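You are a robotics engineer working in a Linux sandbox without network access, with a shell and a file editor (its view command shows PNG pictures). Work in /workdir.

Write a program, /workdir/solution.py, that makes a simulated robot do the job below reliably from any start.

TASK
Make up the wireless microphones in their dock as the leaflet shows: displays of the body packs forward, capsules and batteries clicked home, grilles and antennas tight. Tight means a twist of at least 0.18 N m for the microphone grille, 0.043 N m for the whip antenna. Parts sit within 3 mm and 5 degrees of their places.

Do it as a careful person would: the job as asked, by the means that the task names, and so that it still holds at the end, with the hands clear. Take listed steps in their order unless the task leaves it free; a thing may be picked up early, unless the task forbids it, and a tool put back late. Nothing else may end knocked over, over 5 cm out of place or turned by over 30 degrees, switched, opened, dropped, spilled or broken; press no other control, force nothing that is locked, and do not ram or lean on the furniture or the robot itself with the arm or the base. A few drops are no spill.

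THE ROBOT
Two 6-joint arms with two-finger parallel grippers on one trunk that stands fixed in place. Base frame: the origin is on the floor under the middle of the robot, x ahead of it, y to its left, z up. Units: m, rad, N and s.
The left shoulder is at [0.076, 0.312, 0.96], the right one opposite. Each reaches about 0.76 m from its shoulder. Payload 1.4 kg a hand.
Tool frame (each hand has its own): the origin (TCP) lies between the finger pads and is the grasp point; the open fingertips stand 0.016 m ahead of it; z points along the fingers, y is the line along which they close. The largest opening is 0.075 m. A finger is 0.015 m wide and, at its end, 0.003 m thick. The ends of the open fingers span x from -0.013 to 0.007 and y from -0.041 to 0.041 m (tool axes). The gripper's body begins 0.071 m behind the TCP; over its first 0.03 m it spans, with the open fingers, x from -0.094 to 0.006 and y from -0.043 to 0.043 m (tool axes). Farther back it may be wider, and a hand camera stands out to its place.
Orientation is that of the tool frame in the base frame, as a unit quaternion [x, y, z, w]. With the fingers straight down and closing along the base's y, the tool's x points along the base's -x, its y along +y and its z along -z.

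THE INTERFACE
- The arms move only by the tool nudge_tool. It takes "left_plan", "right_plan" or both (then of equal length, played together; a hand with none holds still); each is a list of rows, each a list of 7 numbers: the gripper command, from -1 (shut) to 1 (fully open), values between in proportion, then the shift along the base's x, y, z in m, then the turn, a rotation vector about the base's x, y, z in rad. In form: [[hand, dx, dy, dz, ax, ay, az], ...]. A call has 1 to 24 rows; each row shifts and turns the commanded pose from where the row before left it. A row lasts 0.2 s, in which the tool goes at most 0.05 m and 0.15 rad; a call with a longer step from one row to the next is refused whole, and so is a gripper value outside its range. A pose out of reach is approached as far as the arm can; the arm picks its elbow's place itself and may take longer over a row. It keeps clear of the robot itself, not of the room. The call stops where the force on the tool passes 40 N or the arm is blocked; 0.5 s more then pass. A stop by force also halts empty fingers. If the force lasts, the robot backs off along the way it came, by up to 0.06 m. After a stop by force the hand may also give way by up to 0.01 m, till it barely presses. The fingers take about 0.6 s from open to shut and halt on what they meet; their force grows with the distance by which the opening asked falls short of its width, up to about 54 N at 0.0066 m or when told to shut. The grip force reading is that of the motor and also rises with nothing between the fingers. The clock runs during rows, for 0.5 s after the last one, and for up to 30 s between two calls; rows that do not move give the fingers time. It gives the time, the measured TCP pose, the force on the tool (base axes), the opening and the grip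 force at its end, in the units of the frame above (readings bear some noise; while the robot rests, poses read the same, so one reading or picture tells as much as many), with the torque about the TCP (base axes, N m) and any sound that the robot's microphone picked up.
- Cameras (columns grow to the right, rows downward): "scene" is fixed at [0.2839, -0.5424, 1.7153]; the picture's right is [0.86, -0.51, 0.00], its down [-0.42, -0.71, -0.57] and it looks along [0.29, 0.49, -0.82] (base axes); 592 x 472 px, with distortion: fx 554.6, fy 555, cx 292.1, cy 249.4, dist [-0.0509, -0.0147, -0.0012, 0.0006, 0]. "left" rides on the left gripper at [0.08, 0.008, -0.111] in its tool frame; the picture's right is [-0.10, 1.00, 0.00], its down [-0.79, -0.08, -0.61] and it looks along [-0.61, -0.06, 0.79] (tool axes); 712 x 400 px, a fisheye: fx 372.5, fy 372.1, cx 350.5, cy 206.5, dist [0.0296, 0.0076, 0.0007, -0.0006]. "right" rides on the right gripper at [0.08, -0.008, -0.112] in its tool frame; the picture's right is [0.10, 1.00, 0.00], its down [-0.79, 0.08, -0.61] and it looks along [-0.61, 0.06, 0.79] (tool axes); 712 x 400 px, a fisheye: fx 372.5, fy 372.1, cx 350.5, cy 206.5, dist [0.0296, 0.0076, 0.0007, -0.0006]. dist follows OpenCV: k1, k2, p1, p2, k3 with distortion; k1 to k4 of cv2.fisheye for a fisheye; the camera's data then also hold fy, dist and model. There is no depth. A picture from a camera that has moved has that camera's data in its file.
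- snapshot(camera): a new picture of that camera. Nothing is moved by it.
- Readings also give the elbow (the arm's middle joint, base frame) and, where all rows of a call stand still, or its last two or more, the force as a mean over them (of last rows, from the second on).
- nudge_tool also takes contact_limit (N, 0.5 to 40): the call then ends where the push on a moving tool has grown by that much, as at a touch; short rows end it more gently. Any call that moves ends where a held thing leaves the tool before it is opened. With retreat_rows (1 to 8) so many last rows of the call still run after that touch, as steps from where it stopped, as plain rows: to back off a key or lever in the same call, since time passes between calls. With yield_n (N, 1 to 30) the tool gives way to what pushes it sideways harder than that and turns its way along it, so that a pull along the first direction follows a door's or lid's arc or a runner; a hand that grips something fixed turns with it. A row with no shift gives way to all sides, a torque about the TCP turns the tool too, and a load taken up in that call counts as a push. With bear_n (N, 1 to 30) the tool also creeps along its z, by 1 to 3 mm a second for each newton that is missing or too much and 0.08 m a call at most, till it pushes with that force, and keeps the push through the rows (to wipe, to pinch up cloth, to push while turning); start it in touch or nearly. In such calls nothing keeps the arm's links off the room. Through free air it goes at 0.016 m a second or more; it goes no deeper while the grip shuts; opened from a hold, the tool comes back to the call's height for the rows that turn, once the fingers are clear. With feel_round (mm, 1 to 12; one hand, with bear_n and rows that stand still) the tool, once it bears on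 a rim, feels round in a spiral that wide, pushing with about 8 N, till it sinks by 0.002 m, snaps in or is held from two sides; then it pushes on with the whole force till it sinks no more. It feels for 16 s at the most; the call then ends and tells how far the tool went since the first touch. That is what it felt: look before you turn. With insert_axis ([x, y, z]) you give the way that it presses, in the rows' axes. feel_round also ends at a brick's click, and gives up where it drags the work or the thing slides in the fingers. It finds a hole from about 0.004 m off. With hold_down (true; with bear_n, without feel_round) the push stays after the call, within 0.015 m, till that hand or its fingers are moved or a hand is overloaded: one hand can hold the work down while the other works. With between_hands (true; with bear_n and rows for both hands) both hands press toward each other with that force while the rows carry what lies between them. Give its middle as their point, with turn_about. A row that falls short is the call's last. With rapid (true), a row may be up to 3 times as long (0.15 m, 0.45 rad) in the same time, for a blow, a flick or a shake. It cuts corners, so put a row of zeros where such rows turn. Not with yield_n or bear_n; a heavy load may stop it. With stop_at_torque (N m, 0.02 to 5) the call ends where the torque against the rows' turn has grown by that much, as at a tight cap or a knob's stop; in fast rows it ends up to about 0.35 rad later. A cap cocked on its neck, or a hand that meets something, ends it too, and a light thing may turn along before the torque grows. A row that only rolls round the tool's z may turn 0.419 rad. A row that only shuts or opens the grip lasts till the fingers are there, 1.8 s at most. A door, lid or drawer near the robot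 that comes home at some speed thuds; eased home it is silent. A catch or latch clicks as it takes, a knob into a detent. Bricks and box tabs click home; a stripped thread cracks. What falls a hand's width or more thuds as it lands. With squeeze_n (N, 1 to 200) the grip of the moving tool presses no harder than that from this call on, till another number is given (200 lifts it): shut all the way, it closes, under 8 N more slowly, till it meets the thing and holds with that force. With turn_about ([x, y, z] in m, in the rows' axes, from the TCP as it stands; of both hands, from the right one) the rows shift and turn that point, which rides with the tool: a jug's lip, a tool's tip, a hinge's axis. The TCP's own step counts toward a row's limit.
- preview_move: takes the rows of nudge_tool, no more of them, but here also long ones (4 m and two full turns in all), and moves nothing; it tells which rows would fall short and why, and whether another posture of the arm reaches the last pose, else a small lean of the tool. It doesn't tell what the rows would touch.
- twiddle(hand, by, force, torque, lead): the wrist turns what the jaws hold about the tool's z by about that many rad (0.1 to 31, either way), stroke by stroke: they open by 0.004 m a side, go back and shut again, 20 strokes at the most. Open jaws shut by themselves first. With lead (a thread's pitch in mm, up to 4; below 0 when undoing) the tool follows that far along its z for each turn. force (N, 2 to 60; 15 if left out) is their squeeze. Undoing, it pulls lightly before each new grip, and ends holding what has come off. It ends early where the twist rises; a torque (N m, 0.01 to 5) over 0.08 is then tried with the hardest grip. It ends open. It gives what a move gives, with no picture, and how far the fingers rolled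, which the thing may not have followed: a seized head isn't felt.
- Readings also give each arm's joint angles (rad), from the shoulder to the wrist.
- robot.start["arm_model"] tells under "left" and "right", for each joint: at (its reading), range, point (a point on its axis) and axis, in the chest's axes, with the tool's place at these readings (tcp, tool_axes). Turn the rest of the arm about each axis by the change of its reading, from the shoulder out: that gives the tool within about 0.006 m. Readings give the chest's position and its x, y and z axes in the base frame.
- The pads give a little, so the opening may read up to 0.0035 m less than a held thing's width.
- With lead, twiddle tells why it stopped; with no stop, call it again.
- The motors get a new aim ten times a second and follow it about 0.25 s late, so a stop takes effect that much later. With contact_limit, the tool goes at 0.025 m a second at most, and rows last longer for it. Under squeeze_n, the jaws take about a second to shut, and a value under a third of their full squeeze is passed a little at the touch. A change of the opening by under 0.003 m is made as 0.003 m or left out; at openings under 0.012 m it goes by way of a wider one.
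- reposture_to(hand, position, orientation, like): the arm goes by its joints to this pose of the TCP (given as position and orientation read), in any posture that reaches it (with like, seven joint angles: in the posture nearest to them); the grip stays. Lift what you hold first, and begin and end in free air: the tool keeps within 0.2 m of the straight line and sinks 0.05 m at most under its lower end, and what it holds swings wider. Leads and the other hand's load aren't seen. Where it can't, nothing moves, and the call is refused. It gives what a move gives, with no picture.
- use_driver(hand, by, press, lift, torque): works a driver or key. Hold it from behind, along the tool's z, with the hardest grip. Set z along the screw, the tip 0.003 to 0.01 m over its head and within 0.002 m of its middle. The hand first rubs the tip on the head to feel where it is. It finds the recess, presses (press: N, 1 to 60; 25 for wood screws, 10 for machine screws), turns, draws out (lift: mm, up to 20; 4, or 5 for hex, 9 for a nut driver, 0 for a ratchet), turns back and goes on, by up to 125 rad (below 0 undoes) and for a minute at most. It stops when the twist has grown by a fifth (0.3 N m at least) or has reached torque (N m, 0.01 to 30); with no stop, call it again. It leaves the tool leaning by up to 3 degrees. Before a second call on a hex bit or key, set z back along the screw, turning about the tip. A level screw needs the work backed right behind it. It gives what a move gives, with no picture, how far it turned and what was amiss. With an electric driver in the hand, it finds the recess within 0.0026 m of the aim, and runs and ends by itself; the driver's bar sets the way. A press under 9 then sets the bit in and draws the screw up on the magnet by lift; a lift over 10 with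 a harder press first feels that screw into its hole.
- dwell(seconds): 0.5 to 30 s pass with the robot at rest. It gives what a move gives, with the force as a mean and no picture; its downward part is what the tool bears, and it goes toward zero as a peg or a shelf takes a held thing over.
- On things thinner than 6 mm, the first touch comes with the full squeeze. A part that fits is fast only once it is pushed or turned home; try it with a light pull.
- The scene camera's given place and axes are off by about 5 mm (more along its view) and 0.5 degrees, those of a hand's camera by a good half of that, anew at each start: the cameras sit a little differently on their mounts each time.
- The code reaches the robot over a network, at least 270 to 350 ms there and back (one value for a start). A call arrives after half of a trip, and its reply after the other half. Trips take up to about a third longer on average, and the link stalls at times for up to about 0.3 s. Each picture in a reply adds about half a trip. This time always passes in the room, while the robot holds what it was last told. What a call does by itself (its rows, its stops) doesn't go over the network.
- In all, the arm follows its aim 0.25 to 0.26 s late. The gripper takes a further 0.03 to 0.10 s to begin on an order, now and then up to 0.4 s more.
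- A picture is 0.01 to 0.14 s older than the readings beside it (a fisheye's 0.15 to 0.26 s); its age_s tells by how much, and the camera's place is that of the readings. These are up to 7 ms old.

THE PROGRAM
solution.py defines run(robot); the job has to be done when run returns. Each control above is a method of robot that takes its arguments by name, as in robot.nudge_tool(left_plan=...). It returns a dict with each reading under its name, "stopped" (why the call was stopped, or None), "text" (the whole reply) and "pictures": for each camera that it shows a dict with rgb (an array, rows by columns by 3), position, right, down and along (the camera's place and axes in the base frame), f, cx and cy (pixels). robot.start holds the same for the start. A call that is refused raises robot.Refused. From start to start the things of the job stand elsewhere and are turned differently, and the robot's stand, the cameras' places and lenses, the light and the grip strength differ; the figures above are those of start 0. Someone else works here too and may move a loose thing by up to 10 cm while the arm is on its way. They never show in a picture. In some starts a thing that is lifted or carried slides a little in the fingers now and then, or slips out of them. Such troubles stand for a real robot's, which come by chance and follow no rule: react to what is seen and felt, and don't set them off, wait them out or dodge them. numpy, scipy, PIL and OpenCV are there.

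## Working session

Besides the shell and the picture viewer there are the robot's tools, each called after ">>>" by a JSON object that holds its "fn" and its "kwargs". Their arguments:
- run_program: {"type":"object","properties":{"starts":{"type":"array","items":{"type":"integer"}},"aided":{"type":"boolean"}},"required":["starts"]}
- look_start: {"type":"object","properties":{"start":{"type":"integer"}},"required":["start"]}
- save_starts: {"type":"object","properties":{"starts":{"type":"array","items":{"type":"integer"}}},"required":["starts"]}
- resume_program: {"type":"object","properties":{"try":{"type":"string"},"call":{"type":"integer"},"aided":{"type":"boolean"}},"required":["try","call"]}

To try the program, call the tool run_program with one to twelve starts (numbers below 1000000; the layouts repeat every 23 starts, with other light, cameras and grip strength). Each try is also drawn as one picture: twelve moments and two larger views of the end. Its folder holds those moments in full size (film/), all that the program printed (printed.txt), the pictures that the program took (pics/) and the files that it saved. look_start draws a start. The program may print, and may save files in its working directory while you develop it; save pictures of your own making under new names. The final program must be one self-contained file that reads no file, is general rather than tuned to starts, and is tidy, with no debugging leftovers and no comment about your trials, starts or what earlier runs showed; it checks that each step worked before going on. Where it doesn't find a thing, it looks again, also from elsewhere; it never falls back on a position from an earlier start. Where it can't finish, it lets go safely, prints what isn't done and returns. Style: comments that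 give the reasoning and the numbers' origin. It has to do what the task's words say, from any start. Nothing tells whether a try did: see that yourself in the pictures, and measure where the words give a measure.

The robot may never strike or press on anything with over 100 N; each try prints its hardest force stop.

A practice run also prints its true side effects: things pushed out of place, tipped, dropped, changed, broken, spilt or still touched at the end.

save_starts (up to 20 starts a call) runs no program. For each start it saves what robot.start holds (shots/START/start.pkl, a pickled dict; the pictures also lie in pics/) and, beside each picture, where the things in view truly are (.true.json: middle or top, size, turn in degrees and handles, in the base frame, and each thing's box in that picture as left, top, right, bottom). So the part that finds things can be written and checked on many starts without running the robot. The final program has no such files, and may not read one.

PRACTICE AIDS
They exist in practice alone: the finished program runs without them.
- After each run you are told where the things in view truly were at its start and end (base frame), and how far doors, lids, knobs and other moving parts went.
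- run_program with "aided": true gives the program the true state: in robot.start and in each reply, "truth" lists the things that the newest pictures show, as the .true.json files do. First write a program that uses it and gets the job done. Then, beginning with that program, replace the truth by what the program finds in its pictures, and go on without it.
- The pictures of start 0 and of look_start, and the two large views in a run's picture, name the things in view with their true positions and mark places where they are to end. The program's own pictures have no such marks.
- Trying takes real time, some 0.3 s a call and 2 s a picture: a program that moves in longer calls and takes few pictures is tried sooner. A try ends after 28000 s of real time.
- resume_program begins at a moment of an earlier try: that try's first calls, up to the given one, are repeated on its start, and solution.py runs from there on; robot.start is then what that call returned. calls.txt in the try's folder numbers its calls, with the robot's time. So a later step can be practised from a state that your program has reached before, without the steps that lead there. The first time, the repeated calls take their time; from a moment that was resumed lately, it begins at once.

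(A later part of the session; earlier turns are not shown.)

```bash
cd /workdir && cat src/h_fitting.py
```

```text
# ----------------------------------------------------------------------------
# Fitting parts: setting them in, pressing them home, screwing them tight
# ----------------------------------------------------------------------------
HOVER = 6 * MM
# Where to aim, try by try, when a part lands on the rim of its seat: twice at the middle, then round it.
HOPS = [(0, 0)] * 2 + [(radius * MM * np.cos(a), radius * MM * np.sin(a))
                       for radius, first in ((1.1, 0), (2.0, 30)) for a in (first + np.array([0, 120, 240, 60, 180, 300])) * DEG]


class Fitter(Hands):
    def landing(self, arm, mouth):
        """Turns of turntable, shoulder and elbow that bring the held thing's foot to a point, and how far off
        it would land, sideways and outward, if the shoulder turned alone."""
        foot = arm.load.T[:3, 3]
        J = arm.jacobian_at(foot)[:, :3]
        turns = np.linalg.solve(J, mouth - foot)
        across = J - np.outer(J[:, 1], J[2] / J[2, 1])
        return turns, (np.linalg.norm(across, axis=0) * np.abs(turns))[[0, 2]]

    def line_up(self, arm, mouth, within):
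        """Trim single joints till the shoulder alone would set the held thing's foot on a point.

        Each joint that moves adds its own stick and slip, so the last millimetres are left to just one.
        """
        for _ in range(10):
            turns, miss = self.landing(arm, mouth)
            if miss.max() < within:
                return True
            foot = arm.load.T[:3, 3]
            rise, change = arm.jacobian_at(foot)[2], np.zeros(6)
            change[[0, 2]] = turns[[0, 2]] * (miss > within)
            height = foot[2] - mouth[2] + rise @ change
            if not 3 * MM < height < 10 * MM:
                change[1] = (HOVER - height) / rise[1]
            arm.trim(change)
        return False

    def relax(self, arm):
        """Stop pushing, and stay."""
        arm.follow([arm.q], free=False)
        arm.allow_for_strain()

    def watch(self, arm, eyes, seat):
        """Look at the held thing and its seat with each of these arms' cameras."""
        shares = []
        for eye in eyes:
            self.sees(eye, arm.load)
            length, share = self.seen.get(seat.base, (0, 0))
            shares += [share] * int(length > 8)
        if max(shares, default=1) < 0.45:
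            raise Trouble('the %s is not where it was thought to be' % seat.below.name)

    def hover(self, arm, eyes, seat, spin, hop):
        """Line the held thing up over its seat, till new pictures ask for no more than a trifle."""
        thing, fit, askew = arm.load, seat.fit, True
        for _ in range(4):
            if askew:
                arm.go(self.tool_for(arm, seat.at(fit.entry + HOVER) @ spin), 0.3, 2 * MM, thing.local[:3, 3])
            self.watch(arm, eyes, seat)
            mouth = place(seat.at(fit.entry - MM), (*hop, 0))
            was = self.landing(arm, mouth)[1].max()
            askew = np.abs(gap(thing.T, seat.at(0) @ spin)[3:]).max() > 1.5 * DEG or was > 10 * MM
            if not askew and self.line_up(arm, mouth, fit.aim) and was < 4 * fit.aim:
                break

    def lowest_stop(self, arm, seat, spin):
        """How far the hand can follow the thing into its seat, the way that it lies in the fingers now."""
        q = arm.joints(self.tool_for(arm, seat.at(seat.fit.stops) @ spin))
        clear = (joint_room(q) > 0) & (self.world.room(arm, q, arm.width, low=True) > -MM)
        if not clear.any():
            raise Trouble('the %s has turned in the hand' % arm.load.name)
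        return seat.fit.stops[clear.argmax()]

    def insert(self, arm, seat, spin):
        """Set the held thing into its seat, so far that it can be let go."""
        thing, fit = arm.load, seat.fit

        def tool(height):
            return self.tool_for(arm, seat.at(height) @ spin)

        self.carry_to(arm, seat.at(fit.entry + 0.02) @ spin)
        mouth = place(seat.at(fit.entry), [(0, 0, 0), (0, 0, 0.008)])
        eyes = self.call_witness(arm, mouth, tool(fit.entry), tool(self.lowest_stop(arm, seat, spin)))
        self.watch(arm, eyes, seat)
        for hop in HOPS:
            self.lowest_stop(arm, seat, spin)
            self.hover(arm, eyes, seat, spin, hop)
            print('   hop', np.array(hop) * 1e3, 'lined up', gap(thing.T, seat.at(fit.entry) @ spin) * 1e3, tr(self.world, thing))  # DEV
            bottom = self.lowest_stop(arm, seat, spin)
            for _ in range(3):
                turns = self.landing(arm, seat.at(fit.entry - 0.005)[:3, 3])[0]
                arm.trim(np.eye(6)[1] * turns[1])
                if seat.miss(thing)[1] < fit.entry - 0.003:
                    break
            print('   set in', gap(thing.T, seat.at(fit.entry) @ spin) * 1e3, tr(self.world, thing))  # DEV
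            # A part that slips off under a push sends the hand diving, so only one in a deep seat gets pushed.
            if bottom < seat.miss(thing)[1] < fit.entry - 2.5 * MM:
                self.creep(arm, tool, bottom, 3 * (fit.entry - fit.landing > 0.01))
            if seat.miss(thing)[1] < fit.release:
                self.relax(arm)
                thing.shake(1)
                seat.base.shake(1)
                self.watch(arm, eyes, seat)
                aside, height, _ = seat.miss(thing)
                print('   seen', gap(thing.T, seat.at(fit.landing) @ spin) * 1e3, tr(self.world, thing, seat.base))  # DEV
                if aside < 2.5 * MM and height < fit.release:
                    return
            if seat.miss(thing)[1] < fit.entry - 0.01:
                self.creep(arm, tool, fit.entry, 3)
            self.withdraw(arm, shift(0, 0, fit.entry + HOVER - seat.miss(thing)[1]) @ arm.T)
            arm.allow_for_strain()
            self.check_load(arm)
        raise Trouble('the %s did not go in' % seat.name)

    def leave_in(self, arm, seat, spin, height):
        """Let go of a part that comes to rest in its seat at about that height; it may also stick or slide on."""
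        thing = arm.load
        thing.seat, thing.slide = seat, spread_of((0, 0, max(seat.miss(thing)[1] / MM, 4) / 2), 0)
        thing.rest_on(seat.base, seat.home @ shift(0, 0, height) @ spin, seat.fit.play, seat.home[:3, 3])
        thing.loosen(0.3 * thing.slide)
        self.let_go(arm, seat.fit.station['gap'])
        self.confirm(arm, thing)

    def press(self, arm, tool, point):
        """Bear straight down with a point of the tool from the pose `tool`, ever harder, till a click is heard."""
        top = place(tool, point)

        def height():
            return place(arm.T, point)[2]

        def bear(forces, z):
            T = shift(0, 0, z - top[2]) @ tool
            arm.follow([arm.joints(T)] * len(forces), speed=0.25, free=False, rest=2,
                       push=[(-force * UP, place(T, point)) for force in forces])

        force, most = 0.0, min(28, hardest_push(arm.side, arm.q, point))
        for _ in range(30):
            was = height()
            bear([force], was - 4 * MM)
            print('   press %.1f' % force, (place(arm.T, point) - top) * 1e3, arm.force, arm.heard)  # DEV
            slid = np.linalg.norm((place(arm.T, point) - top)[:2]) > 9 * MM
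            stalled = was - height() < 1.5 * MM
            if self.clicked(arm) or slid or (stalled and force == most):
                break
            force = min(force + 2 * stalled, most)
        bear(np.linspace(force, 0, 4)[1:], height() + 0.3 * MM * force)
        arm.allow_for_strain()
        return self.clicked(arm)

    def clicked(self, arm):
        return 'snap' in arm.heard or 'click' in arm.heard

    def press_with_fingertips(self, seat):
        world, thing = self.world, seat.part
        station = Station(world, thing, seat.at(0), seat.miss(thing)[1] + 0.02, 0, PRESSES[thing.shape], pushing=True).check()
        if station.cost.min() == NO:
            raise Trouble('no hand can press the %s' % seat.name)
        a, v, g = np.unravel_index(station.cost.argmin(), station.cost.shape)
        arm, above = world.arms[a], inverse(station.T) @ station.poses[v] @ station.grasps.T[g]
        print('   press with', arm.side, 'tilt %.0f' % (TILTS[g % len(TILTS)] / DEG), 'cost %.1f' % station.cost.min())  # DEV
        self.park(arm.partner)
        arm.shut(10)

        def tool(lift):
            # When the catch gives, the tips slip back toward the arm, so they start beyond the middle.
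            T = seat.at(seat.miss(thing)[1] + lift) @ above
            return shift(2.5 * MM * unit(T[:3, 2] * [1, 1, 0])) @ T

        self.travel(arm, arm.joints(tool(0.015) @ shift(0, 0, -0.03)))
        self.sees(arm, thing)
        top = place(thing.T, [(0, 0, thing.shape.size[2])])
        for eye in self.call_witness(arm, top, tool(0.003), tool(-seat.miss(thing)[1]))[:-1]:
            world.look(eye)
        arm.go(tool(0.003), within=1.5 * MM, point=FINGER_EDGE)
        for eye in world.arms:
            world.look(eye)
        arm.go(tool(0.002), within=1 * MM, point=FINGER_EDGE)
        arm.heard = ''
        clicked = self.press(arm, tool(-PRESS_HOVER), FINGER_EDGE)
        sunk = place(inverse(seat.at(thing.shape.size[2])) @ arm.T, FINGER_EDGE)[2]
        thing.origin = shift(0, 0, (0 if clicked else max(sunk, 0)) - seat.miss(thing)[1]) @ thing.origin
        thing.loosen(spread_of((0, 0, 2), 0))
        arm.go(shift(0, 0, 0.012) @ arm.T)
        self.back_off(arm)
        arm.allow_for_strain()
        arm.open_to(0.05)
        self.confirm(arm, thing)
        return clicked


class Strokes:
    """A hand that stands round an upright part and turns it clockwise, a swing at a time."""

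    def __init__(self, hands, arm, thing, swing):
        self.hands, self.arm, self.thing = hands, arm, thing
        _, g, self.low, self.high, self.door = swing
        self.grasp, self.width = TURNING[thing.shape].T[g], TURNING[thing.shape].width[g]
        self.heading, self.turned = self.door, 0.0
        print('   strokes', arm.side, 'tilt %.0f' % (TILTS[g % len(TILTS)] / DEG), 'cost %.1f' % swing[0], np.array(swing[2:]) / DEG)  # DEV
        hands.approach(arm, thing, rot_z(self.door) @ self.grasp, self.width, SWING_GAP)
        # A look from each end of the swing teaches the estimate this arm's errors there.
        for end in (self.low, self.high):
            self.axis = thing.T
            self.swing_to(end)
            hands.sees(arm, thing)
        self.axis, self.give = thing.T, np.zeros(3)
        self.middle = place(self.axis, (0, 0, self.grasp[2, 3]))

    def swing_to(self, heading, aside=(0, 0, 0), **options):
        headings = np.linspace(self.heading, heading, int(abs(heading - self.heading) / (6 * DEG)) + 2)[1:]
        self.heading = heading
        self.arm.follow(self.arm.joints(shift(aside) @ self.axis @ rot_z(headings) @ self.grasp), **options)

    def bear(self, force, shares):
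        """Take up these shares of a force in turn, going along with the part as it gives way."""
        T = self.axis @ rot_z(self.heading) @ self.grasp
        self.arm.follow(self.arm.joints(shift(np.outer(shares, self.give)) @ T), free=False,
                        push=[(share * force, self.middle + share * self.give) for share in shares])

    def stroke(self, squeeze, force=None):
        """Gives the twist that the arm reads at the stroke's end. The squeeze limits it: the pads slip first.

        With a `force`, the hand bears on the part meanwhile.
        """
        arm = self.arm
        self.swing_to(self.high)
        self.hands.grip(arm, self.thing, self.width, squeeze)
        if force is None:
            self.swing_to(self.low, speed=0.8, free=False, rest=2)
        else:
            self.bear(force, (0.3, 0.6, 1))
            give = self.give + (arm.T - arm.tool(arm.goal))[:3, 3] * [1, 1, 0]
            self.give = unit(give) * min(np.linalg.norm(give), 0.018)
            self.swing_to(self.low, self.give, speed=0.8, free=False, rest=2, push=(force, self.middle + self.give))
        twist = arm.torque[2]
        print('   stroke sq %.0f' % squeeze, force, 'twist %.2f' % twist, 'F', arm.force, 'give', self.give * 1e3, 'miss', gap(arm.T, arm.tool(arm.goal)) * 1e3, tr(self.hands.world, self.thing, self.thing.parent, self.thing.parent.parent))  # DEV
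        if force is not None:
            self.bear(force, (0.6, 0.3, 0))
        self.turned += self.high - self.low
        arm.open_to(self.width + SWING_GAP)
        return twist

    def leave(self):
        self.swing_to(self.door)
        self.hands.back_off(self.arm)
```

```bash
cd /workdir && cat src/i_job.py; cat dev/x16.py dev/full.py
```

```text
# ----------------------------------------------------------------------------
# The job
# ----------------------------------------------------------------------------
TURN = 2 * np.pi
RUN_DOWN = 3.9 * TURN  # the grille's thread is three turns long, and the handle goes along by up to a fifth
ATTEMPTS = 6


class Job(Fitter):
    def __init__(self, robot):
        super().__init__(World(robot))
        world = self.world
        self.dock = Seat(world, 'the', DOCK, None)
        channels = ('CH1', 'CH2', 'CH3', 'CH4')
        # The seats in the leaflet's order. Their places are measured from parts that sit home.
        handles = [Seat(world, name, HANDLE, self.dock, (*xy, 10)) for name, xy in zip(channels, SOCKETS)]
        packs = [Seat(world, name, shape, self.dock, (x, y + 0.5, 10))
                 for name, shape, (x, y) in zip(channels[2:], (BLACK_PACK, BEIGE_PACK), POCKETS)]

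        def pair(shapes, below, at):
            return [Seat(world, seat.name[:3], shape, seat, at) for shape, seat in zip(shapes, below)]

        self.seats = ([self.dock] + handles + pair((RED_RING, BLUE_RING), handles, (0, 0, 135))
                      + pair([CAPSULE] * 2, handles, (0, 0, 155.5)) + pair([GRILLE] * 2, handles, (0, 0, 147))
                      + packs + pair([ANTENNA] * 2, packs, (22, 0, 82.5)) + pair([BATTERY] * 2, packs, (-8.8, 0, 33.6)))
        self.missing = set()  # what a whole search has not found

    def loose(self, seat):
        return [thing for thing in self.world.all(seat.shape) if thing.seat is None]

    def mount(self, seat):
        """Bring a loose part to its seat and leave it there. A capsule is clicked home while still held."""
        loose = sorted(self.loose(seat), key=lambda t: np.linalg.norm(t.middle - seat.at(0)[:3, 3]))
        if not loose:
            raise Trouble('it is nowhere to be seen')
        arm, spin = self.fetch(loose, seat)
        arm.heard, thing, height = '', arm.load, seat.fit.landing
        self.insert(arm, seat, spin)
        if seat.shape is CAPSULE:
            seat.clicked = self.clicked(arm) or self.press(arm, self.tool_for(arm, seat.at(height) @ spin), thing.local[:3, 3])
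            height = 0
        elif seat.shape is ANTENNA:
            self.park(arm.partner)
            spins = spin @ rot_z(-np.arange(5, 31, 5) * DEG)
            arm.follow(arm.joints(self.tool_for(arm, seat.at(height - MM) @ spins)), speed=0.6, free=False)
            spin = spins[-1]
        self.leave_in(arm, seat, spin, height)

    def lone_strokes(self, thing):
        swings = [Swings(self.world, arm, thing.T, TURNING[thing.shape]).widest() for arm in self.world.arms]
        a = np.argmin([swing[0] for swing in swings])
        if swings[a][0] == NO:
            raise Trouble('no hand can turn the %s' % thing.name)
        self.park(self.world.arms[a].partner)
        return Strokes(self, self.world.arms[a], thing, swings[a])

    def sink(self, seat):
        """A part that has been screwed down is at its final height."""
        seat.part.origin = shift(0, 0, -seat.miss(seat.part)[1]) @ seat.part.origin
        seat.part.loosen(spread_of((0, 0, 1), 0))

    def screw_antenna(self, seat):
        """The pocket holds the pack. The thread is three turns long; then the pads slip, the later the harder they grip."""
        strokes = self.lone_strokes(seat.part)
        friction = []
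        while seat.turned + strokes.turned < 2.6 * TURN or len(friction) < 2:
            friction.append(strokes.stroke(6)[0])
        tight = 0
        while tight < 2 and strokes.turned < 6 * TURN:
            # The arm's own friction reads as 0.05 N m or so; a twist counts that stands well clear of it.
            tight += strokes.stroke(30)[0] - min(np.median(friction), 0.08) > 2 * 0.043
        seat.turned += strokes.turned
        strokes.leave()
        self.sink(seat)
        self.confirm(strokes.arm, seat.part)
        if tight < 2:
            raise Trouble('the %s did not come tight' % seat.name)

    def screw_grille(self, seat):
        """One hand runs the grille down its three turns. Then the handle spins along, so the other has to hold it."""
        world, grille, handle = self.world, seat.part, seat.below.part
        if seat.turned < RUN_DOWN:
            strokes = self.lone_strokes(grille)
            while seat.turned < RUN_DOWN:
                strokes.stroke(10)
                seat.turned += strokes.high - strokes.low
            strokes.leave()
            self.sink(seat)
            self.confirm(strokes.arm, grille)
        cost, *plan = plan_pair(world, handle, grille, handle.T, world.arms)
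        print('   pair cost %.1f' % cost)  # DEV
        tight = self.tighten_in_dock(seat, *plan) if plan else self.tighten_in_air(seat)
        if not tight:
            raise Trouble('the %s did not come tight' % seat.name)

    def tighten(self, holder, grille):
        """The holding arm stands still, so its wrist reads the twist to about 0.04 N m."""
        grille.parent.shake(1)
        self.sees(holder, grille.parent)
        swing = Swings(self.world, holder.partner, grille.T, TURNING[GRILLE]).widest((holder.q, holder.width))
        if swing[0] == NO:
            return False
        strokes = Strokes(self, holder.partner, grille, swing)
        squeeze, twist, idle = 24, 0, -holder.torque[2]
        while twist < 0.3 and strokes.turned < 2 * TURN:
            twist = strokes.stroke(squeeze)[1] - idle
            if twist > 0.1:
                squeeze = min(1.3 * squeeze, 54)
        strokes.leave()
        self.park(holder.partner)
        return twist >= 0.3

    def tighten_in_dock(self, seat, holder, hold):
        self.park(holder.partner)
        self.approach(holder, seat.base, hold, HOLDING.width[0], SWING_GAP)
        self.grip(holder, seat.base, HOLDING.width[0], FULL_SQUEEZE)
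        tight = self.tighten(holder, seat.part)
        self.let_go(holder, SWING_GAP)
        return tight

    def tighten_in_air(self, seat):
        """Only one arm reaches the socket: it lifts the microphone toward the other, and puts it back after."""
        world, grille, socket, handle = self.world, seat.part, seat.below, seat.base
        start = Station(world, handle, handle.T, socket.fit.entry + 0.02, SWING_GAP, HOLDING).check()
        flatness = 20 * place(HOLDING.T, (-0.09, 0, -0.07))[:, 0, 2]
        if start.cost.min() == NO:
            raise Trouble('no hand can hold the %s' % socket.name)
        a, g = np.unravel_index((start.best() + flatness).argmin(), start.best().shape)
        holder = world.arms[a]
        self.pick(holder, handle, start, g)
        holder.shut(FULL_SQUEEZE)
        places = [shift(x, y, handle.T[2, 3] + 0.03) for x in (0.4, 0.5, 0.6) for y in (-0.1, 0, 0.1)]
        plans = [plan_pair(world, handle, grille, T, [holder], self.held_grasp(holder)) for T in places]
        k = np.argmin([plan[0] for plan in plans])
        print('   air', [round(float(plan[0]), 1) for plan in plans])  # DEV
        tight = False
        if plans[k][0] < NO:
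            self.carry_to(holder, places[k] @ plans[k][2] @ handle.local)
            tight = self.tighten(holder, grille)
        self.mount(socket)
        return tight

    def complete(self, seat):
        if seat is self.dock:
            if not self.world.all(DOCK):
                raise Trouble('it is nowhere to be seen')
            self.world.all(DOCK)[0].seat = seat
            return
        if seat.below.part is None and seat.below is not self.dock:
            self.complete(seat.below)
        if seat.part is None:
            seat.clicked, seat.turned = False, 0.0
            self.mount(seat)
        if seat.shape in PRESSES:
            seat.clicked = seat.clicked or self.press_with_fingertips(seat)
            if not seat.clicked:
                raise Trouble('the %s did not click' % seat.name)
        elif seat.shape is GRILLE:
            self.screw_grille(seat)
        elif seat.shape is ANTENNA:
            self.screw_antenna(seat)
        elif not seat.sits():
            # No click or twist vouches for this part, and one view may mislead.
            self.inspect(seat.part)
            if not seat.sits():
                seat.part.seat = None
                raise Trouble('the %s does not sit in its place' % seat.name)
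        print('   result', np.array(seat.miss(seat.part)) / [MM, MM, DEG], vs_truth(self.world, seat.part))  # DEV

    def clear_hands(self, put_down=False):
        """After trouble: let go of what is only gripped, lift what is held, and bring both arms home."""
        world = self.world
        for turn, arm in product(range(4), world.arms):
            try:
                if arm.grip == -1 and not arm.load:
                    arm.open_to(arm.width + RELEASE_GAP + 1.5 * MM)
                if turn < 1 + bool(arm.load):
                    continue
                if arm.load and (put_down or not arm.parked):
                    self.check_load(arm)
                    if world.room(arm, arm.q[None], arm.width, loaded=True)[0] < 3 * MM:
                        T = arm.T
                        self.creep(arm, lambda height, T=T: shift(0, 0, height) @ T, 0.04, 3)
                    if put_down:
                        self.set_aside(arm)
                self.park(arm)
            except Trouble as trouble:
                print(trouble)

    def attend_to(self, seat):
        """Make a few attempts at a seat. What has gone astray might stand in the way, so it is sought first."""
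        world = self.world
        for arm in world.arms:
            arm.reserve = 0
        for _ in range(ATTEMPTS):
            print('== %s  t=%.0f' % (seat.name, self.world.robot.t))  # DEV
            try:
                if set(world.lost) - self.missing or not (seat.part or self.loose(seat)):
                    self.take_stock()
                    self.missing = set(world.lost)
                self.complete(seat)
                seat.done = True
                checkpoint(self.world.robot, self)  # DEV
                return
            except Trouble as trouble:
                print('%s: %s' % (seat.name, trouble))
                self.clear_hands()
                world.look()
        self.clear_hands(put_down=True)

    def ready_for(self, seat):
        """Nothing goes over a part that isn't in place yet."""
        earlier = self.seats[:self.seats.index(seat)]
        return all(other.done for other in earlier if other is seat.below or (seat.shape is GRILLE and other.below is seat.below))

    def review(self):
        """Look once more at each part that shows. What is gone from its place has to be done again."""
        for seat in self.seats[1:]:
            try:
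                if seat.done and seat.part and seat.shape in (GRILLE, ANTENNA, BATTERY):
                    self.inspect(seat.part)
            except Trouble as trouble:
                print(trouble)
            seat.done = seat.done and seat.part is not None

    def work(self):
        for _ in range(2):
            for seat in self.seats:
                if not seat.done and self.ready_for(seat):
                    self.attend_to(seat)
            self.review()
            if all(seat.done for seat in self.seats):
                break
        self.clear_hands(put_down=True)
        for seat in self.seats:
            if not seat.done:
                print('not done:', seat.name)
def lean_test(job):
    w = job.world; seat = next(s for s in job.seats if s.shape is GRILLE and s.part); st = job.lone_strokes(seat.part)
    while st.turned < 2.5 * TURN: st.stroke(10)
    along = job.dock.part.T[:3, 0]
    for k in range(int(1.3 * TURN / (st.high - st.low)) + 1): st.stroke(200, 5 * along - 5 * UP)
    for F, D in ((0, 0), (3, 3), (3, 8), (5, 5), (5, 10), (7, 7), (7, 12), (9, 10), (0, 0)): st.stroke(200, F * along - D * UP)
    st.leave(); job.sink(seat); job.confirm(st.arm, seat.part)
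def run(robot):
    job = Job(Spy(robot)); k = int(abs(robot.start['left_position'][0]) * 1e4) % 2
    for i in (0, 1, 2, 3 + k, 5 + k): job.attend_to(job.seats[i])
    job.screw_grille = lambda seat: None
    seat = job.seats[7 + k]
    for _ in range(3):
        try: job.complete(seat); break
        except Trouble as t: print(t); job.clear_hands()
    del job.screw_grille; checkpoint(job.world.robot, job)
    lean_test(job); job.clear_hands()
def run(robot):
    job = Job(Spy(robot)); job.work()
    builtins.print('t=%.0f calls=%d looks=%d undone=%s' % (job.world.robot.t, job.world.robot.n, LOOKS[0], [s.name for s in job.seats if not s.done]))
```

```bash
cd /workdir && cat src/e_sight.py
```

```text
# ----------------------------------------------------------------------------
# What lies where, as seen
# ----------------------------------------------------------------------------
# The robot's shelf, column, mast and turntables, measured in the scene pictures.
TRUNK = Shape('trunk', [brick((-80, 160), (-470, 470), (850, 900), HAND_COLOUR), tube(90, 0, 860, HAND_COLOUR),
                        tube(35, 900, 1500, HAND_COLOUR, at=(-20, 0))]
              + [tube(40, 900, 1000, HAND_COLOUR, at=base[:2] / MM) for base in BASE.values()])
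# The leaflet is an A3 card that leans back by 28 degrees over a flat foot; its face looks along -y.
PAPER = (200, 197, 188)
LEAFLET = Shape('leaflet', [Solid([(x, y + back, z) for x in (-210, 210) for y, z in ((0, 0), (140, 263)) for back in (0, 2)],
                                  PAPER, tapered=True), brick((-210, 210), (0, 193), (0, 1), PAPER)], mottled=True)
LARGE = [LEAFLET, DOCK, HOLDER]
STOCK = LARGE + [RED_RING, BLUE_RING, BLACK_PACK, BEIGE_PACK] + 2 * [HANDLE, CAPSULE, GRILLE, ANTENNA, BATTERY]

RESTING = spread_of((1.0, 1.0, 0.05), (0.05, 0.05, 1.0))  # on the table: free only to slide and turn
REACH, CELL = 0.76, 0.01
CELLS = np.stack(np.meshgrid(np.arange(0, 1.2, CELL), np.arange(-1, 1, CELL), TABLE_Z), -1)[:, :, 0]


def reach_to(points):
    """How far points are, in plan, from the nearer arm's turntable."""
    return np.hypot(points[..., 0] - BASE['left'][0], np.abs(points[..., 1]) - BASE['left'][1])


class Thing(Frame):
    def __init__(self, estimate, shape):
        super().__init__(estimate, None, np.eye(4), RESTING, shape)
        self.name, self.seat = shape.name, None
        self.freedom, self.pivot = RESTING, None
        self.grain = np.inf  # of the last picture in which its colours were matched
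        self.fell = False
        self.slide = None  # the spread by which it may slide in a hand or a seat

    def rest_on(self, parent, local, freedom, pivot=None):
        """Set the pose, with the spread by which the thing can move there."""
        self.freedom, self.pivot = freedom, pivot
        self.put(parent, local, freedom, pivot)

    def shake(self, share):
        self.loosen(share * self.freedom, self.pivot)

    def rides_on(self, frame):
        return self.parent is frame or (isinstance(self.parent, Thing) and self.parent.rides_on(frame))

    @property
    def loose(self):
        return self.parent is None or self.parent.shape is HOLDER

    @property
    def middle(self):
        return place(self.T, self.shape.centre)


class Sight:
    def __init__(self, robot):
        self.robot, self.estimate, self.rng = robot, Estimate(), np.random.default_rng(0)
        self.arms = [Arm(robot, side, self.estimate) for side in BASE]
        self.arms[0].partner, self.arms[1].partner = self.arms[::-1]
        self.fingers = {arm: [Frame(self.estimate, arm, np.eye(4), spread_of(0.2, 0.1), f) for f in FINGERS]
                        for arm in self.arms}
        self.scene = Frame(self.estimate, None, camera_pose(robot.start['pictures']['scene']), spread_of(6, 0.5))
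        self.things, self.lost = [], [Thing(self.estimate, shape) for shape in STOCK]
        # Cells of the table that were seen with nothing on them: ever, and in the present search.
        self.bare, self.searched = np.zeros((2,) + CELLS.shape[:2], bool)

    def all(self, shape):
        return [thing for thing in self.things if thing.shape is shape]

    def forget(self, thing):
        self.things.remove(thing)
        self.lost.append(thing)
        self.searched[:] = False

    def in_view(self, view, thing):
        corners = thing.shape.centre + thing.shape.size / 2 * np.array([[0, 0, 0], *np.eye(3), *-np.eye(3)])
        return view.shows(view.project(place(thing.T, corners))).any()

    def look(self, arm=None):
        """Take a picture with an arm's camera, else the scene camera, and bring all that is known up to date.

        Gives (edge length, share found) for each thing in view.
        """
        name, camera = (arm.side, arm.camera) if arm else ('scene', self.scene)
        picture = self.robot.snapshot(camera=name)['pictures'][name]
        if arm:
            arm.set_read(camera_pose(picture) @ inverse(arm.mount))  # the same reading with more digits
            for frame, sign in zip(self.fingers[arm], (-1, 1)):
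                frame.put(arm, shift(0, sign * arm.width / 2, 0), spread_of((0.2, 0.6, 0.2), 0.1))
        view = self.view = View(picture, camera.T)
        canvas, things = Canvas(view), [thing for thing in self.things if self.in_view(view, thing)]
        for thing in things:
            thing.shake(0.12)
        if not self.register(canvas, camera, things):
            return {}
        seen = self.fit(view, camera, things + self.fingers.get(arm, []))
        self.chart(canvas)
        # Edges only polish a pose. Colours tell where a thing has gone, or which way round it lies,
        # so they are asked again when its edges fit poorly or it shows far larger than before.
        doubted = [t for t in things if t.loose and seen[t][0] > 5
                   and (seen[t][1] < 0.6 or view.grain(t.middle) < 0.85 * t.grain)]
        if (doubted or self.lost) and self.bare.sum() > 100:
            seen.update(self.fit(view, camera, self.find(canvas, camera, doubted, seen)))
        return {thing: seen[thing] for thing in self.things if thing in seen}

    def pin(self, view, camera, thing, pixel, noise):
        """Take it that a thing's middle is seen at this pixel."""
        view.T = camera.T
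        H = view.rates(thing.middle[None])[0] @ (thing.rates() - camera.rates())
        self.estimate.observe(H, H @ self.estimate.x + pixel - view.project(thing.middle), [noise] * 2)
        view.T = camera.T

    def register(self, canvas, camera, things):
        """Where the picture may be off by more than edges can bridge, first bring the things onto their colours.

        Such errors are mostly the camera's, so they shift all things together in a few ways. These are searched.
        Gives whether the picture can be used: one that shows only scraps of what is known would fit anywhere.
        """
        view, seeing = canvas.view, camera.rates()
        things = [t for t in things if not t.rides_on(camera.parent or camera) and view.shows(view.project(t.middle))]
        if not things:
            return True
        values, vectors = np.linalg.eigh(self.estimate.cov)
        twists = [(t.rates() - seeing) @ vectors * np.sqrt(np.maximum(values, 0)) for t in things]
        middles = np.array([t.middle for t in things])
        ways, sizes, modes = np.linalg.svd(np.vstack(view.rates(middles) @ twists), full_matrices=False)
        doubt = np.median(np.linalg.norm((ways * sizes).reshape(len(things), -1), axis=1))  # pixels
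        if doubt < 7:
            return True
        self.hide_robot(canvas, camera)
        dabs = [[a[0] for a in canvas.dabs(t.shape, t.T[None], 60)[:3]] + [swatches(t.shape)[3][:60]] for t in things]
        points, area, distance, tints = map(np.concatenate, zip(*dabs))
        pixels, owner = view.project(points), np.repeat(np.arange(len(things)), 60)
        shifts = view.rates(points) @ (twists @ modes[:6].T)[owner]
        area *= render(view.eye, unit(points - view.eye), [(t.shape, t.T) for t in things])[2] == owner
        # Small things pin a picture as well as large ones do.
        area /= np.sqrt(np.bincount(owner, area) + 50)[owner]
        mottled = np.array([t.shape.mottled for t in things])[owner]
        tries, best = self.rng.normal(size=(1500, shifts.shape[2])), None
        for step in (0.5, 0.3, 0.15, 0.08, 0.04):
            at, in_picture = canvas.under(pixels + np.einsum('ndk,tk->tnd', shifts, tries))
            shown = area * in_picture * (distance < canvas.depth[at])
            gains = shown * canvas.gain(at, misfit(canvas.tints[at], tints), mottled)
            order = np.argsort(0.5 * np.sum(tries ** 2, 1) - gains.sum(1))
            best, gains, shown = tries[order[0]], gains[order[0]], shown[order[0]]
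            tries = np.vstack([best, np.repeat(tries[order[:20]], 25, 0) + step * self.rng.normal(size=(500, len(best)))])
        matched = np.bincount(owner, gains) > 0.3 * np.bincount(owner, area) + 0.1
        print('   register %.0f of %.0f, %d of %d, doubt %.0f' % (gains.sum(), shown.sum(), matched.sum(), len(things), doubt))  # DEV
        if gains.sum() < max(0.4 * shown.sum(), 1.6 * doubt):
            return doubt < 14
        pixels = view.project(middles) + (ways[:, :6] * sizes[:6] @ best).reshape(-1, 2)
        for k in np.nonzero(matched)[0]:
            self.pin(view, camera, things[k], pixels[k], 3 + 0.1 * things[k].shape.radius / view.grain(middles[k]))
        return True

    def screens(self, view, frames):
        """All the other bodies that may hide these frames."""
        screens = [(t.shape, t.T) for t in self.things if t not in frames and self.in_view(view, t)] + [(TRUNK, np.eye(4))]
        for arm in self.arms:
            screens += arm.bodies()[:1] if self.fingers[arm][0] in frames else arm.bodies()
        return screens

    def fit(self, view, camera, frames):
        """Fit the estimate to the picture's edges.

        A thing that fits poorly may have been nudged or caught on a wrong edge, so it gets a second try with
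        more play. Whatever still isn't where it should be is left out, and the rest fitted again.
        """
        estimate, seen, retried = self.estimate, {}, False
        start, screens = estimate.x.copy(), self.screens(view, frames)
        while frames:
            cov, length, agreed = fit_edges(view, camera, frames, screens)
            seen.update(zip(frames, zip(length, agreed)))
            poor = [f for f in frames if isinstance(f, Thing) and seen[f][0] > 15 and seen[f][1] < 0.6]
            wrong = [f for f in frames if seen[f][0] > 0 and seen[f][1] < 0.45]
            if not wrong and (retried or not poor):
                estimate.cov = cov
                break
            estimate.x = start.copy()
            if poor and not retried:
                for thing in poor:
                    thing.shake(2.5)
            else:
                screens += [(f.shape, f.T) for f in wrong]
                frames = [f for f in frames if f not in wrong]
            retried = True
        view.T = camera.T
        return seen

    def chart(self, canvas):
        """Note the cells of the table that show its colour."""
        at, in_picture = canvas.under(canvas.view.project(CELLS))
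        green = (in_picture & (canvas.table[at] < 4)).astype(np.uint8)
        self.searched |= cv2.morphologyEx(green, cv2.MORPH_OPEN, np.ones((3, 3))) > 0
        self.bare |= self.searched

    def hide_robot(self, canvas, camera):
        if canvas.depth.min() > 0:
            for arm in self.arms:
                own = arm.camera is camera
                hand = [canvas.covered(*body)[0] for body in arm.bodies()]
                links = [canvas.within(centre, radius + 0.01) for centre, radius in zip(*arm.balls())]
                canvas.blank(np.concatenate(hand + links[11 * own:]), 8)
            canvas.blank(canvas.covered(TRUNK, np.eye(4))[0], 6)

    def guesses(self, canvas, thing, outline):
        """Likely poses of a thing, as (odds, pose, parent). One that isn't lost is sought only round its place."""
        shape, near = thing.shape, np.inf if thing in self.lost else thing.shape.radius

        def allowed(xy):
            reached = reach_to(xy) < REACH + 2 * shape.radius
            return reached & inside(outline, xy, -0.05) & (np.linalg.norm(xy - thing.middle[:2], axis=1) < near)

        # Antennas come in their holder, and only batteries come on any of their faces.
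        rests = RESTS.get(shape, [UPRIGHT]) + FALLS.get(shape, []) * (thing.fell or shape is BATTERY)
        guesses = [(1.0 if rest is rests[0] else 0.8, T, None) for rest in rests if thing.fell or shape is not ANTENNA
                   for T in canvas.search(shape, rest, allowed, self.rng)]
        for holder in self.all(HOLDER) if shape is ANTENNA else []:
            holes = holder.T @ ANTENNA_HOLES
            guesses += [(1.5, T, holder) for T in holes[allowed(holes[:, :2, 3])]]
        return guesses

    def offers(self, canvas, thing, guesses):
        """The guesses that the colours bear out, with their evidence."""
        shape, offers = thing.shape, []
        ratings = canvas.rate(shape, np.reshape([T for _, T, _ in guesses], (-1, 4, 4)))
        for (odds, T, parent), rating in zip(guesses, map(Rating._make, zip(*ratings))):
            # Much of the tall leaflet stands against the floor, where nothing can be told.
            if (rating.shown > (0.25 if shape is LEAFLET else 0.5) and rating.match > (0.45 if shape.mottled else 0.6)
                    and rating.evidence > max(0.2 * rating.size, 10)):
                offers.append((odds * rating.evidence, odds, T, parent))
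        return sorted(offers, key=lambda offer: -offer[0])

    def polish(self, canvas, thing, offers):
        """Of these offers, turned and slid, the one whose edges and colours agree best: (pose, parent) or None."""
        shape, screens, trials = thing.shape, self.screens(canvas.view, [thing]), []

        def attempt(odds, T, parent):
            play = spread_of(0.4, 0.7) if parent else RESTING * 4 + np.array([1, 1, 0, 0, 0, 0]) * 0.02 * shape.radius
            T, _, agreed = fit_alone(canvas.view, shape, T, play, screens)
            trials.append((odds * agreed * canvas.rate(shape, T[None]).evidence[0], odds, T, parent, agreed))

        for _, odds, T, parent in offers:
            middle = place(T, shape.centre)
            upright = shape in ROUND and T[2, 2] ** 2 > 0.9
            for angle in [0] if upright else [0, np.pi] + [k * np.pi + a for k in (0, 1) for a in (-0.4, 0.4)] * (shape not in ROUND):
                attempt(odds, shift(middle) @ rot_z(angle) @ shift(-middle) @ T, parent)
        # Long edges agree however far a thing is slid along them.
        _, odds, T, parent, _ = max(trials, key=lambda trial: trial[0])
        if shape in (DOCK, HOLDER, HANDLE):
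            for step in (-0.3, -0.17, -0.08, 0.08, 0.17, 0.3):
                attempt(odds, shift(step * shape.radius * unit(T[:3, shape.size.argmax()] * [1, 1, 0])) @ T, parent)
        return next(((T, parent) for _, _, T, parent, agreed in sorted(trials, key=lambda trial: -trial[0])
                     if agreed > 0.55 and canvas.stands_free(shape, T) > 0.7), None)

    def retrace(self, arm, thing, play):
        """Seek, in the last picture, a thing that has slid in its seat or in the hand by more than edges can bridge.

        `play` is the spread of such a slide. Gives the thing's (edge length, share found) afterwards.
        """
        view, shape, parent = self.view, thing.shape, thing.parent
        about = shift(place(thing.local, shape.centre) if thing.pivot is None else thing.pivot)
        poses = np.array([parent.T @ about @ small_move(d) @ inverse(about) @ thing.local
                          for d in play * self.rng.uniform(-2, 2, (600, 6))])
        canvas, screens, trials = Canvas(view), self.screens(view, [thing]), []
        for body in screens:
            at, depth = canvas.covered(*body)
            canvas.depth.flat[at] = depth
        evidence, pixels = canvas.rate(shape, poses, 150).evidence, view.project(place(poses, shape.skin[::10]))
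        while len(trials) < 10 and evidence.max() > -np.inf:
            best = evidence.argmax()
            trials.append(fit_alone(view, shape, poses[best], spread_of(1.0, 1.0), screens))
            evidence[np.abs(pixels - pixels[best]).max((1, 2)) < 6] = -np.inf
        T, length, agreed = max(trials, key=lambda trial: trial[2] * np.sqrt(trial[1]))
        if length < 8 or agreed < 0.6:
            return length, 0.0
        thing.rest_on(parent, inverse(parent.T) @ T, thing.freedom, thing.pivot)
        thing.loosen(0.2 * play, thing.pivot)
        return self.fit(view, arm.camera, [t for t in self.things if self.in_view(view, t)] + self.fingers[arm])[thing]

    def find(self, canvas, camera, doubted, seen):
        """Look for lost and doubted things. Gives those that got a new pose.

        The thing with most evidence goes first and takes its pixels from the others.
        """
        view, outline, found = canvas.view, CELLS[self.bare][:, :2], []
        self.hide_robot(canvas, camera)
        canvas.keep_to(outline)
        for thing in self.things:
            if thing not in doubted:
                canvas.paint(thing.shape, thing.T)
        for thing in list(doubted):
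            rating = canvas.rate(thing.shape, thing.T[None])
            # A part of a long thing would fit as well farther along it.
            if rating.shown < (0.85 if thing.shape in LARGE and seen[thing][1] > 0.6 else 0.5):
                doubted.remove(thing)
                canvas.paint(thing.shape, thing.T)
            elif rating.bare > 0.5 or (rating.shown > 0.8 and seen[thing][1] < 0.4):
                doubted.remove(thing)
                self.forget(thing)
        for large in (True, False):
            sought = {t: self.guesses(canvas, t, outline) for t in doubted + self.lost if (t.shape in LARGE) == large}
            while sought := {t: guesses for t, guesses in sought.items() if guesses}:
                offers = {t: self.offers(canvas, t, guesses) for t, guesses in sought.items()}
                thing = max(offers, key=lambda t: offers[t][0][0] if offers[t] else 0)
                if not offers[thing]:
                    break
                best = [offer for offer in offers[thing][:3] if offer[0] > 0.7 * offers[thing][0][0]]
                result = self.polish(canvas, thing, best)
                if result is None:
                    sought[thing] = [guess for guess in sought[thing] if not any(guess[1] is offer[2] for offer in best)]
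                    continue
                if not (thing in doubted and seen[thing][1] > 0.6
                        and same_pose(thing.shape, result[0], thing.T, MM + 2 * view.grain(thing.middle))):
                    self.settle(view, camera, thing, *result)
                    found.append(thing)
                whole = thing.shape not in LARGE or canvas.rate(thing.shape, thing.T[None]).shown > 0.85
                thing.grain = view.grain(thing.middle) if whole else np.inf
                canvas.paint(thing.shape, thing.T)
                del sought[thing]
        return found

    def settle(self, view, camera, thing, T, parent):
        if thing in self.lost:
            self.lost.remove(thing)
            self.things.append(thing)
        if parent:
            thing.rest_on(parent, inverse(parent.T) @ T, spread_of(0.4, 0.7), np.zeros(3))
        else:
            thing.rest_on(None, T, RESTING)
            thing.loosen(spread_of((200, 200, 0), (0, 0, 3)))
            self.pin(view, camera, thing, view.project(thing.middle), 1.5)
```

```bash
cd /workdir && cat dev/dbg.py | head -130; cat dev/log.py dev/t24.py; python3 dev/log.py 046_start77 | cut -c1-220
```

```text
# ---------------- development helpers (not in the final program) ----------------
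import pickle, time, os
np.set_printoptions(precision=1, suppress=True, linewidth=200)
TRUE_SHAPES = {'charging dock': DOCK, 'parts holder': HOLDER, 'microphone handle': HANDLE, 'red channel ring': RED_RING,
               'blue channel ring': BLUE_RING, 'microphone capsule': CAPSULE, 'microphone grille': GRILLE, 'whip antenna': ANTENNA,
               'slim battery': BATTERY, 'black body pack': BLACK_PACK, 'beige body pack': BEIGE_PACK, 'leaflet': LEAFLET}
def true_pose(t):
    shape = TRUE_SHAPES[t['name']]; yaw = t['yaw'] * DEG
    if shape is LEAFLET: return shift(*t['centre'][:2], TABLE_Z) @ rot_z(yaw) @ shift(0, -0.0965, 0)
    if t['tilt'] < 20:
        return shift(*t['centre'][:2], t['foot_top_z'][0]) @ rot_z(yaw) @ shift(-shape.centre[0], -shape.centre[1], 0)
    return resting(shape, RESTS[shape][0], t['centre'], yaw + {HANDLE: 90, CAPSULE: 0, BATTERY: -90, ANTENNA: 0}[shape] * DEG)
def things_from_truth(world, truth):
    for t in truth:
        shape = TRUE_SHAPES.get(t['name'])
        if shape and not any(x.shape is shape and np.linalg.norm(x.middle[:2] - t['centre'][:2]) < .02 + .1*(x.shape is LEAFLET) for x in world.things):
            x = next(x for x in world.lost if x.shape is shape); world.lost.remove(x); world.things.append(x); x.rest_on(None, true_pose(t), RESTING)
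def overlay(view, bodies, count, scale=2):
    im = cv2.resize(view.rgb, None, fx=scale, fy=scale, interpolation=cv2.INTER_CUBIC)
    e = Edges(view, bodies, range(count), 2.5)
    if len(e.owner):
        for u in (view.project(e.points(bodies)) + 0.5) * scale - 0.5:
            cv2.circle(im, (int(round(u[0] * 8)), int(round(u[1] * 8))), 5, (255, 255, 0), -1, cv2.LINE_8, 3)
    return im[::-1, ::-1] if view.fisheye else im
LIVE = not os.path.exists('NOTES.md')
class Spy:
    """Wraps the robot: logs calls."""
    def __init__(s, robot):
        s.r = robot; s.start = robot.start; s.Refused = robot.Refused; s.n = 0; s.truth = robot.start.get('truth'); s.t = 0
        if LIVE: s.f = open('log.pkl', 'wb'); pickle.dump(s.start, s.f)
    def __getattr__(s, name):
        def call(**kw):
            if LIVE and s.t > CAP[0]: raise SystemExit('time cap')
            r = getattr(s.r, name)(**kw); s.n += 1
            if name == 'preview_move':
                if 'short by' in r['text']: print('   [%d] preview: %s' % (s.n, r['text'][:300].replace('\n', ' | ')))
                if LIVE: pickle.dump((s.n, name, kw, r, LOOKS[0] + 1), s.f)
                return r
            s.truth = r.get('truth'); s.last = r
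            if name == 'snapshot': s.picture = r['pictures'][kw['camera']]
            if LIVE: pickle.dump((s.n, name, kw, {k: v for k, v in r.items() if k != 'pictures'}, LOOKS[0] + 1), s.f); s.f.flush()
            s.t = r.get('time', s.t)
            extra = [l for l in r['text'].split('\n') if 'short' in l or not l.startswith(('time', 'left', 'right', 'chest', 'taken'))]
            if name == 'nudge_tool' and (r['stopped'] or any(w in r['text'] for w in ('sound', 'short', 'heard', 'click'))): print('   [%d] %s' % (s.n, ' | '.join(extra)[:400]))
            return r
        return call
LOOKS, CAP = [0], [4200]
_look = World.look
def look_logged(self, arm=None):
    t0 = time.process_time(); before = {t: t.T for t in self.things}
    seen = _look(self, arm); LOOKS[0] += 1; k = LOOKS[0]; view = self.view; side = arm.side if arm else 'scene'
    a = arm or self.arms[0]
    bodies = [(t.shape, t.T) for t in self.things] + a.bodies()[::-1] + a.partner.bodies()
    os.makedirs('ov' if LIVE else '/tmp/ov', exist_ok=True)
    cv2.imwrite(('ov/%03d.jpg' if LIVE else '/tmp/ov/%03d.jpg') % k, overlay(view, bodies, len(self.things) + 2)[..., ::-1])
    if LIVE: pickle.dump(dict(picture=self.robot.picture, T=view.T, bodies=[(s.name, T) for s, T in bodies], truth=self.robot.truth, width=a.width, side=side), open('ov/%03d.pkl' % k, 'wb'))
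    bad = ['%s %.0f/%.2f' % (f.shape.name, n, a) for f, (n, a) in seen.items() if n > 8 and a < 0.6]
    news = ['-' + t.name for t in before if t not in self.things] + ['+' + t.name for t in self.things if t not in before] + ['~' + t.name for t in self.things if t in before and t.loose and not same_pose(t.shape, before[t], t.T, .008)]
    print('   look %d [%d] %s %.1fs' % (k, self.robot.n, side, time.process_time() - t0), 'poor:' + ', '.join(bad) if bad else '', ' '.join(news) if k > 2 else '')
    return seen
World.look = look_logged
def vs_truth(world, thing):
    c = [t for t in world.robot.truth or [] if TRUE_SHAPES.get(t['name']) is thing.shape]
    if not c: return 'no truth'
    t = min(c, key=lambda t: np.linalg.norm(t['centre'] - thing.middle))
    return 'true %s c=%s z=%s yaw %s tilt %s; est-true %s' % (thing.name, t['centre'], t['foot_top_z'], t['yaw'], t['tilt'], (thing.middle - t['centre']) * 1e3)
def _ids(robot):
    ids = {k: v for k, v in globals().items() if isinstance(v, (Shape, Grasps, Fit)) or (isinstance(v, type) and v.__module__ == Shape.__module__)}
    ids.update({'f0': FINGERS[0], 'f1': FINGERS[1], 'robot': robot}); ids.update({'fit%d' % i: f for i, f in enumerate(FITS.values())}); return ids
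def checkpoint(robot, obj):
    back = {id(v): k for k, v in _ids(robot).items()}
    class P(pickle.Pickler):
        def persistent_id(s, o): return back.get(id(o))
    obj.world.view = None; obj.looks = LOOKS[0]
    if LIVE:
        with open('ck%d.pkl' % robot.n, 'wb') as f: P(f).dump(obj)
    print('CHECKPOINT', robot.n)
def restore(robot, run, n):
    import glob; ids = _ids(robot)
    class U(pickle.Unpickler):
        def persistent_load(s, k): return ids[k]
    robot.n = n
    job = U(open(glob.glob('/workdir/runs/%s*/ck%d.pkl' % (run, n))[0], 'rb')).load(); LOOKS[0] = getattr(job, 'looks', 0)
    return job
def tr(world, *things):
    out = []
    for thing in things:
        c = [t for t in world.robot.truth or [] if TRUE_SHAPES.get(t['name']) is thing.shape]
        t = min(c, key=lambda t: np.linalg.norm(t['centre'] - thing.middle)) if c else None
        out.append('%s(%.0f %.0f %.0f y%.0f t%.0f)' % (thing.name[:6], *np.array(t['centre']) * 1e3, t['yaw'], t['tilt']) if t else '-')
    return ' '.join(out)
import builtins
_OUT = []
def print(*a, **k):
    if not _OUT: _OUT.append(open('dbg.txt', 'w', buffering=1) if LIVE else None)
    builtins.print(*a, file=_OUT[0])
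MISS = []
_learn = Lag.learn
def learn_logged(self, q, lean, lag, travelled):
    MISS.append(np.r_[travelled, jacobian(self.side, q)[:3] @ (self.at(q, lean) - lag) * 1e3]); _learn(self, q, lean, lag, travelled)
Lag.learn = learn_logged
def lag_report(w):
    M = np.array(MISS)
    for lo, hi in ((0, .03), (.03, .3), (.3, 9)):
        m = M[(M[:, 0] >= lo) & (M[:, 0] < hi)]
        if len(m): print('moves %.2f-%.2f: n=%d rms' % (lo, hi, len(m)), np.sqrt((m[:, 1:] ** 2).mean(0)), 'max', np.abs(m[:, 1:]).max(0))
    for a in w.arms: print(a.side, a.lag.estimate.x[:24].reshape(4, 6) * 1e3)
# python3 dev/log.py RUN : headlines and troubles of a run, repeated ones once
import sys,glob,re
for run in sys.argv[1:]:
    seen={}; out=''; n=0; extra=''
    for l in open(sorted(glob.glob(f'/workdir/runs/{run}*/dbg.txt'))[-1]):
        l=l.rstrip(); m=re.search(r'\[(\d+)\]',l[:22]); n=int(m[1]) if m else n
        if l.startswith('=='):
            m=re.match(r'== (.*?)  t=(\d+)',l); head=m[1].replace('CH','').replace(' ','')[:5]
            out+=' %s@%s'%(head,m[2]) if head not in out[-14:] else '+'
        elif 'short by' in l: extra=' {%s}'%re.search(r'row \d+: (.*?)[;(]',l)[1][-22:]
        elif 'heard' in l and 'snap' not in l and 'click' not in l: out+=' <%d %s>'%(n,re.search(r'heard: (\w+)',l)[1])
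        elif l and not l.startswith((' ','CHECK')):
            k=re.sub(r'\(hand on.*|; the comm.*|stopped in row \d+ \(\w+ hand\): ','',l.split(': ',1)[-1] if not l.startswith('not') else l).replace('the ','')[:60]+extra; extra=''
            if k in seen: out+=' #%d[%d]'%(seen[k],n)
            else: seen[k]=len(seen); out+='\n  #%d[%d] %s;'%(seen[k],n,k)
    print(run,out)
# python3 dev/t24.py RUN first last : calls with pose, force, and the aim's lead
from offline import *
G=load(); globals().update(G); import builtins; print=builtins.print
np.set_printoptions(precision=0,suppress=True,linewidth=200)
def q_of(r,side):
    a,m=r[side+'_joint angles'],1 if side=='left' else -1
    return np.array([-m*a[0],a[1],a[3],a[4],m*(a[5]-np.pi/2),-m*a[6]])
def T_of(r,side): return pose(Rotation.from_quat(r[side+'_orientation']).as_matrix(),r[side+'_position'])
if __name__=='__main__':
  d=sorted(glob.glob(f'runs/{sys.argv[1]}*'))[-1]; start,log=read_log(d); a,b=map(int,sys.argv[2:4]); aim={s:T_of(start,s) for s in BASE}
  for n,name,kw,r,look in log:
    if n>b: break
    if name=='preview_move': continue
    if name!='nudge_tool':
        if n>=a: print(n,'look',look,kw['camera'])
        continue
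    side='left' if 'left_plan' in kw else 'right'; rows=np.array(kw[side+'_plan'])
    for row in rows: aim[side]=moved(aim[side],row[1:])
    T=T_of(r,side)
    if r['stopped']: aim[side]=T
    if n>=a: print(n,side[0],len(rows),'g%.2f'%rows[-1,0],'w%.1f'%(r[side+'_width']*1e3),'p',T[:3,3]*1e3,'q',q_of(r,side)*100,'lead',(joints_for(side,aim[side])-joints_for(side,T))*1e3,'F',np.array(r[side+'_contact_force']),r['stopped'] or '',r.get('heard') or '','SHORT' if 'short' in r['text'] else '')
046_start77  thedo@0 1hand@71 2hand@218
  #0[138] handle is not where it was thought to be; 2hand@243
  #1[428] CH2 handle did not go in; 2hand@625
  #2[530] left arm did not get where it was sent;
  #3[545] held thing left tool;
  #4[545] handle slipped out of left hand; 2hand@759
  #5[580] handle is gone from its place; 2hand@829 #2[627] #2[635] 2hand@928
  #6[721] it is nowhere to be seen; 1redr@1088 1caps@1180
```

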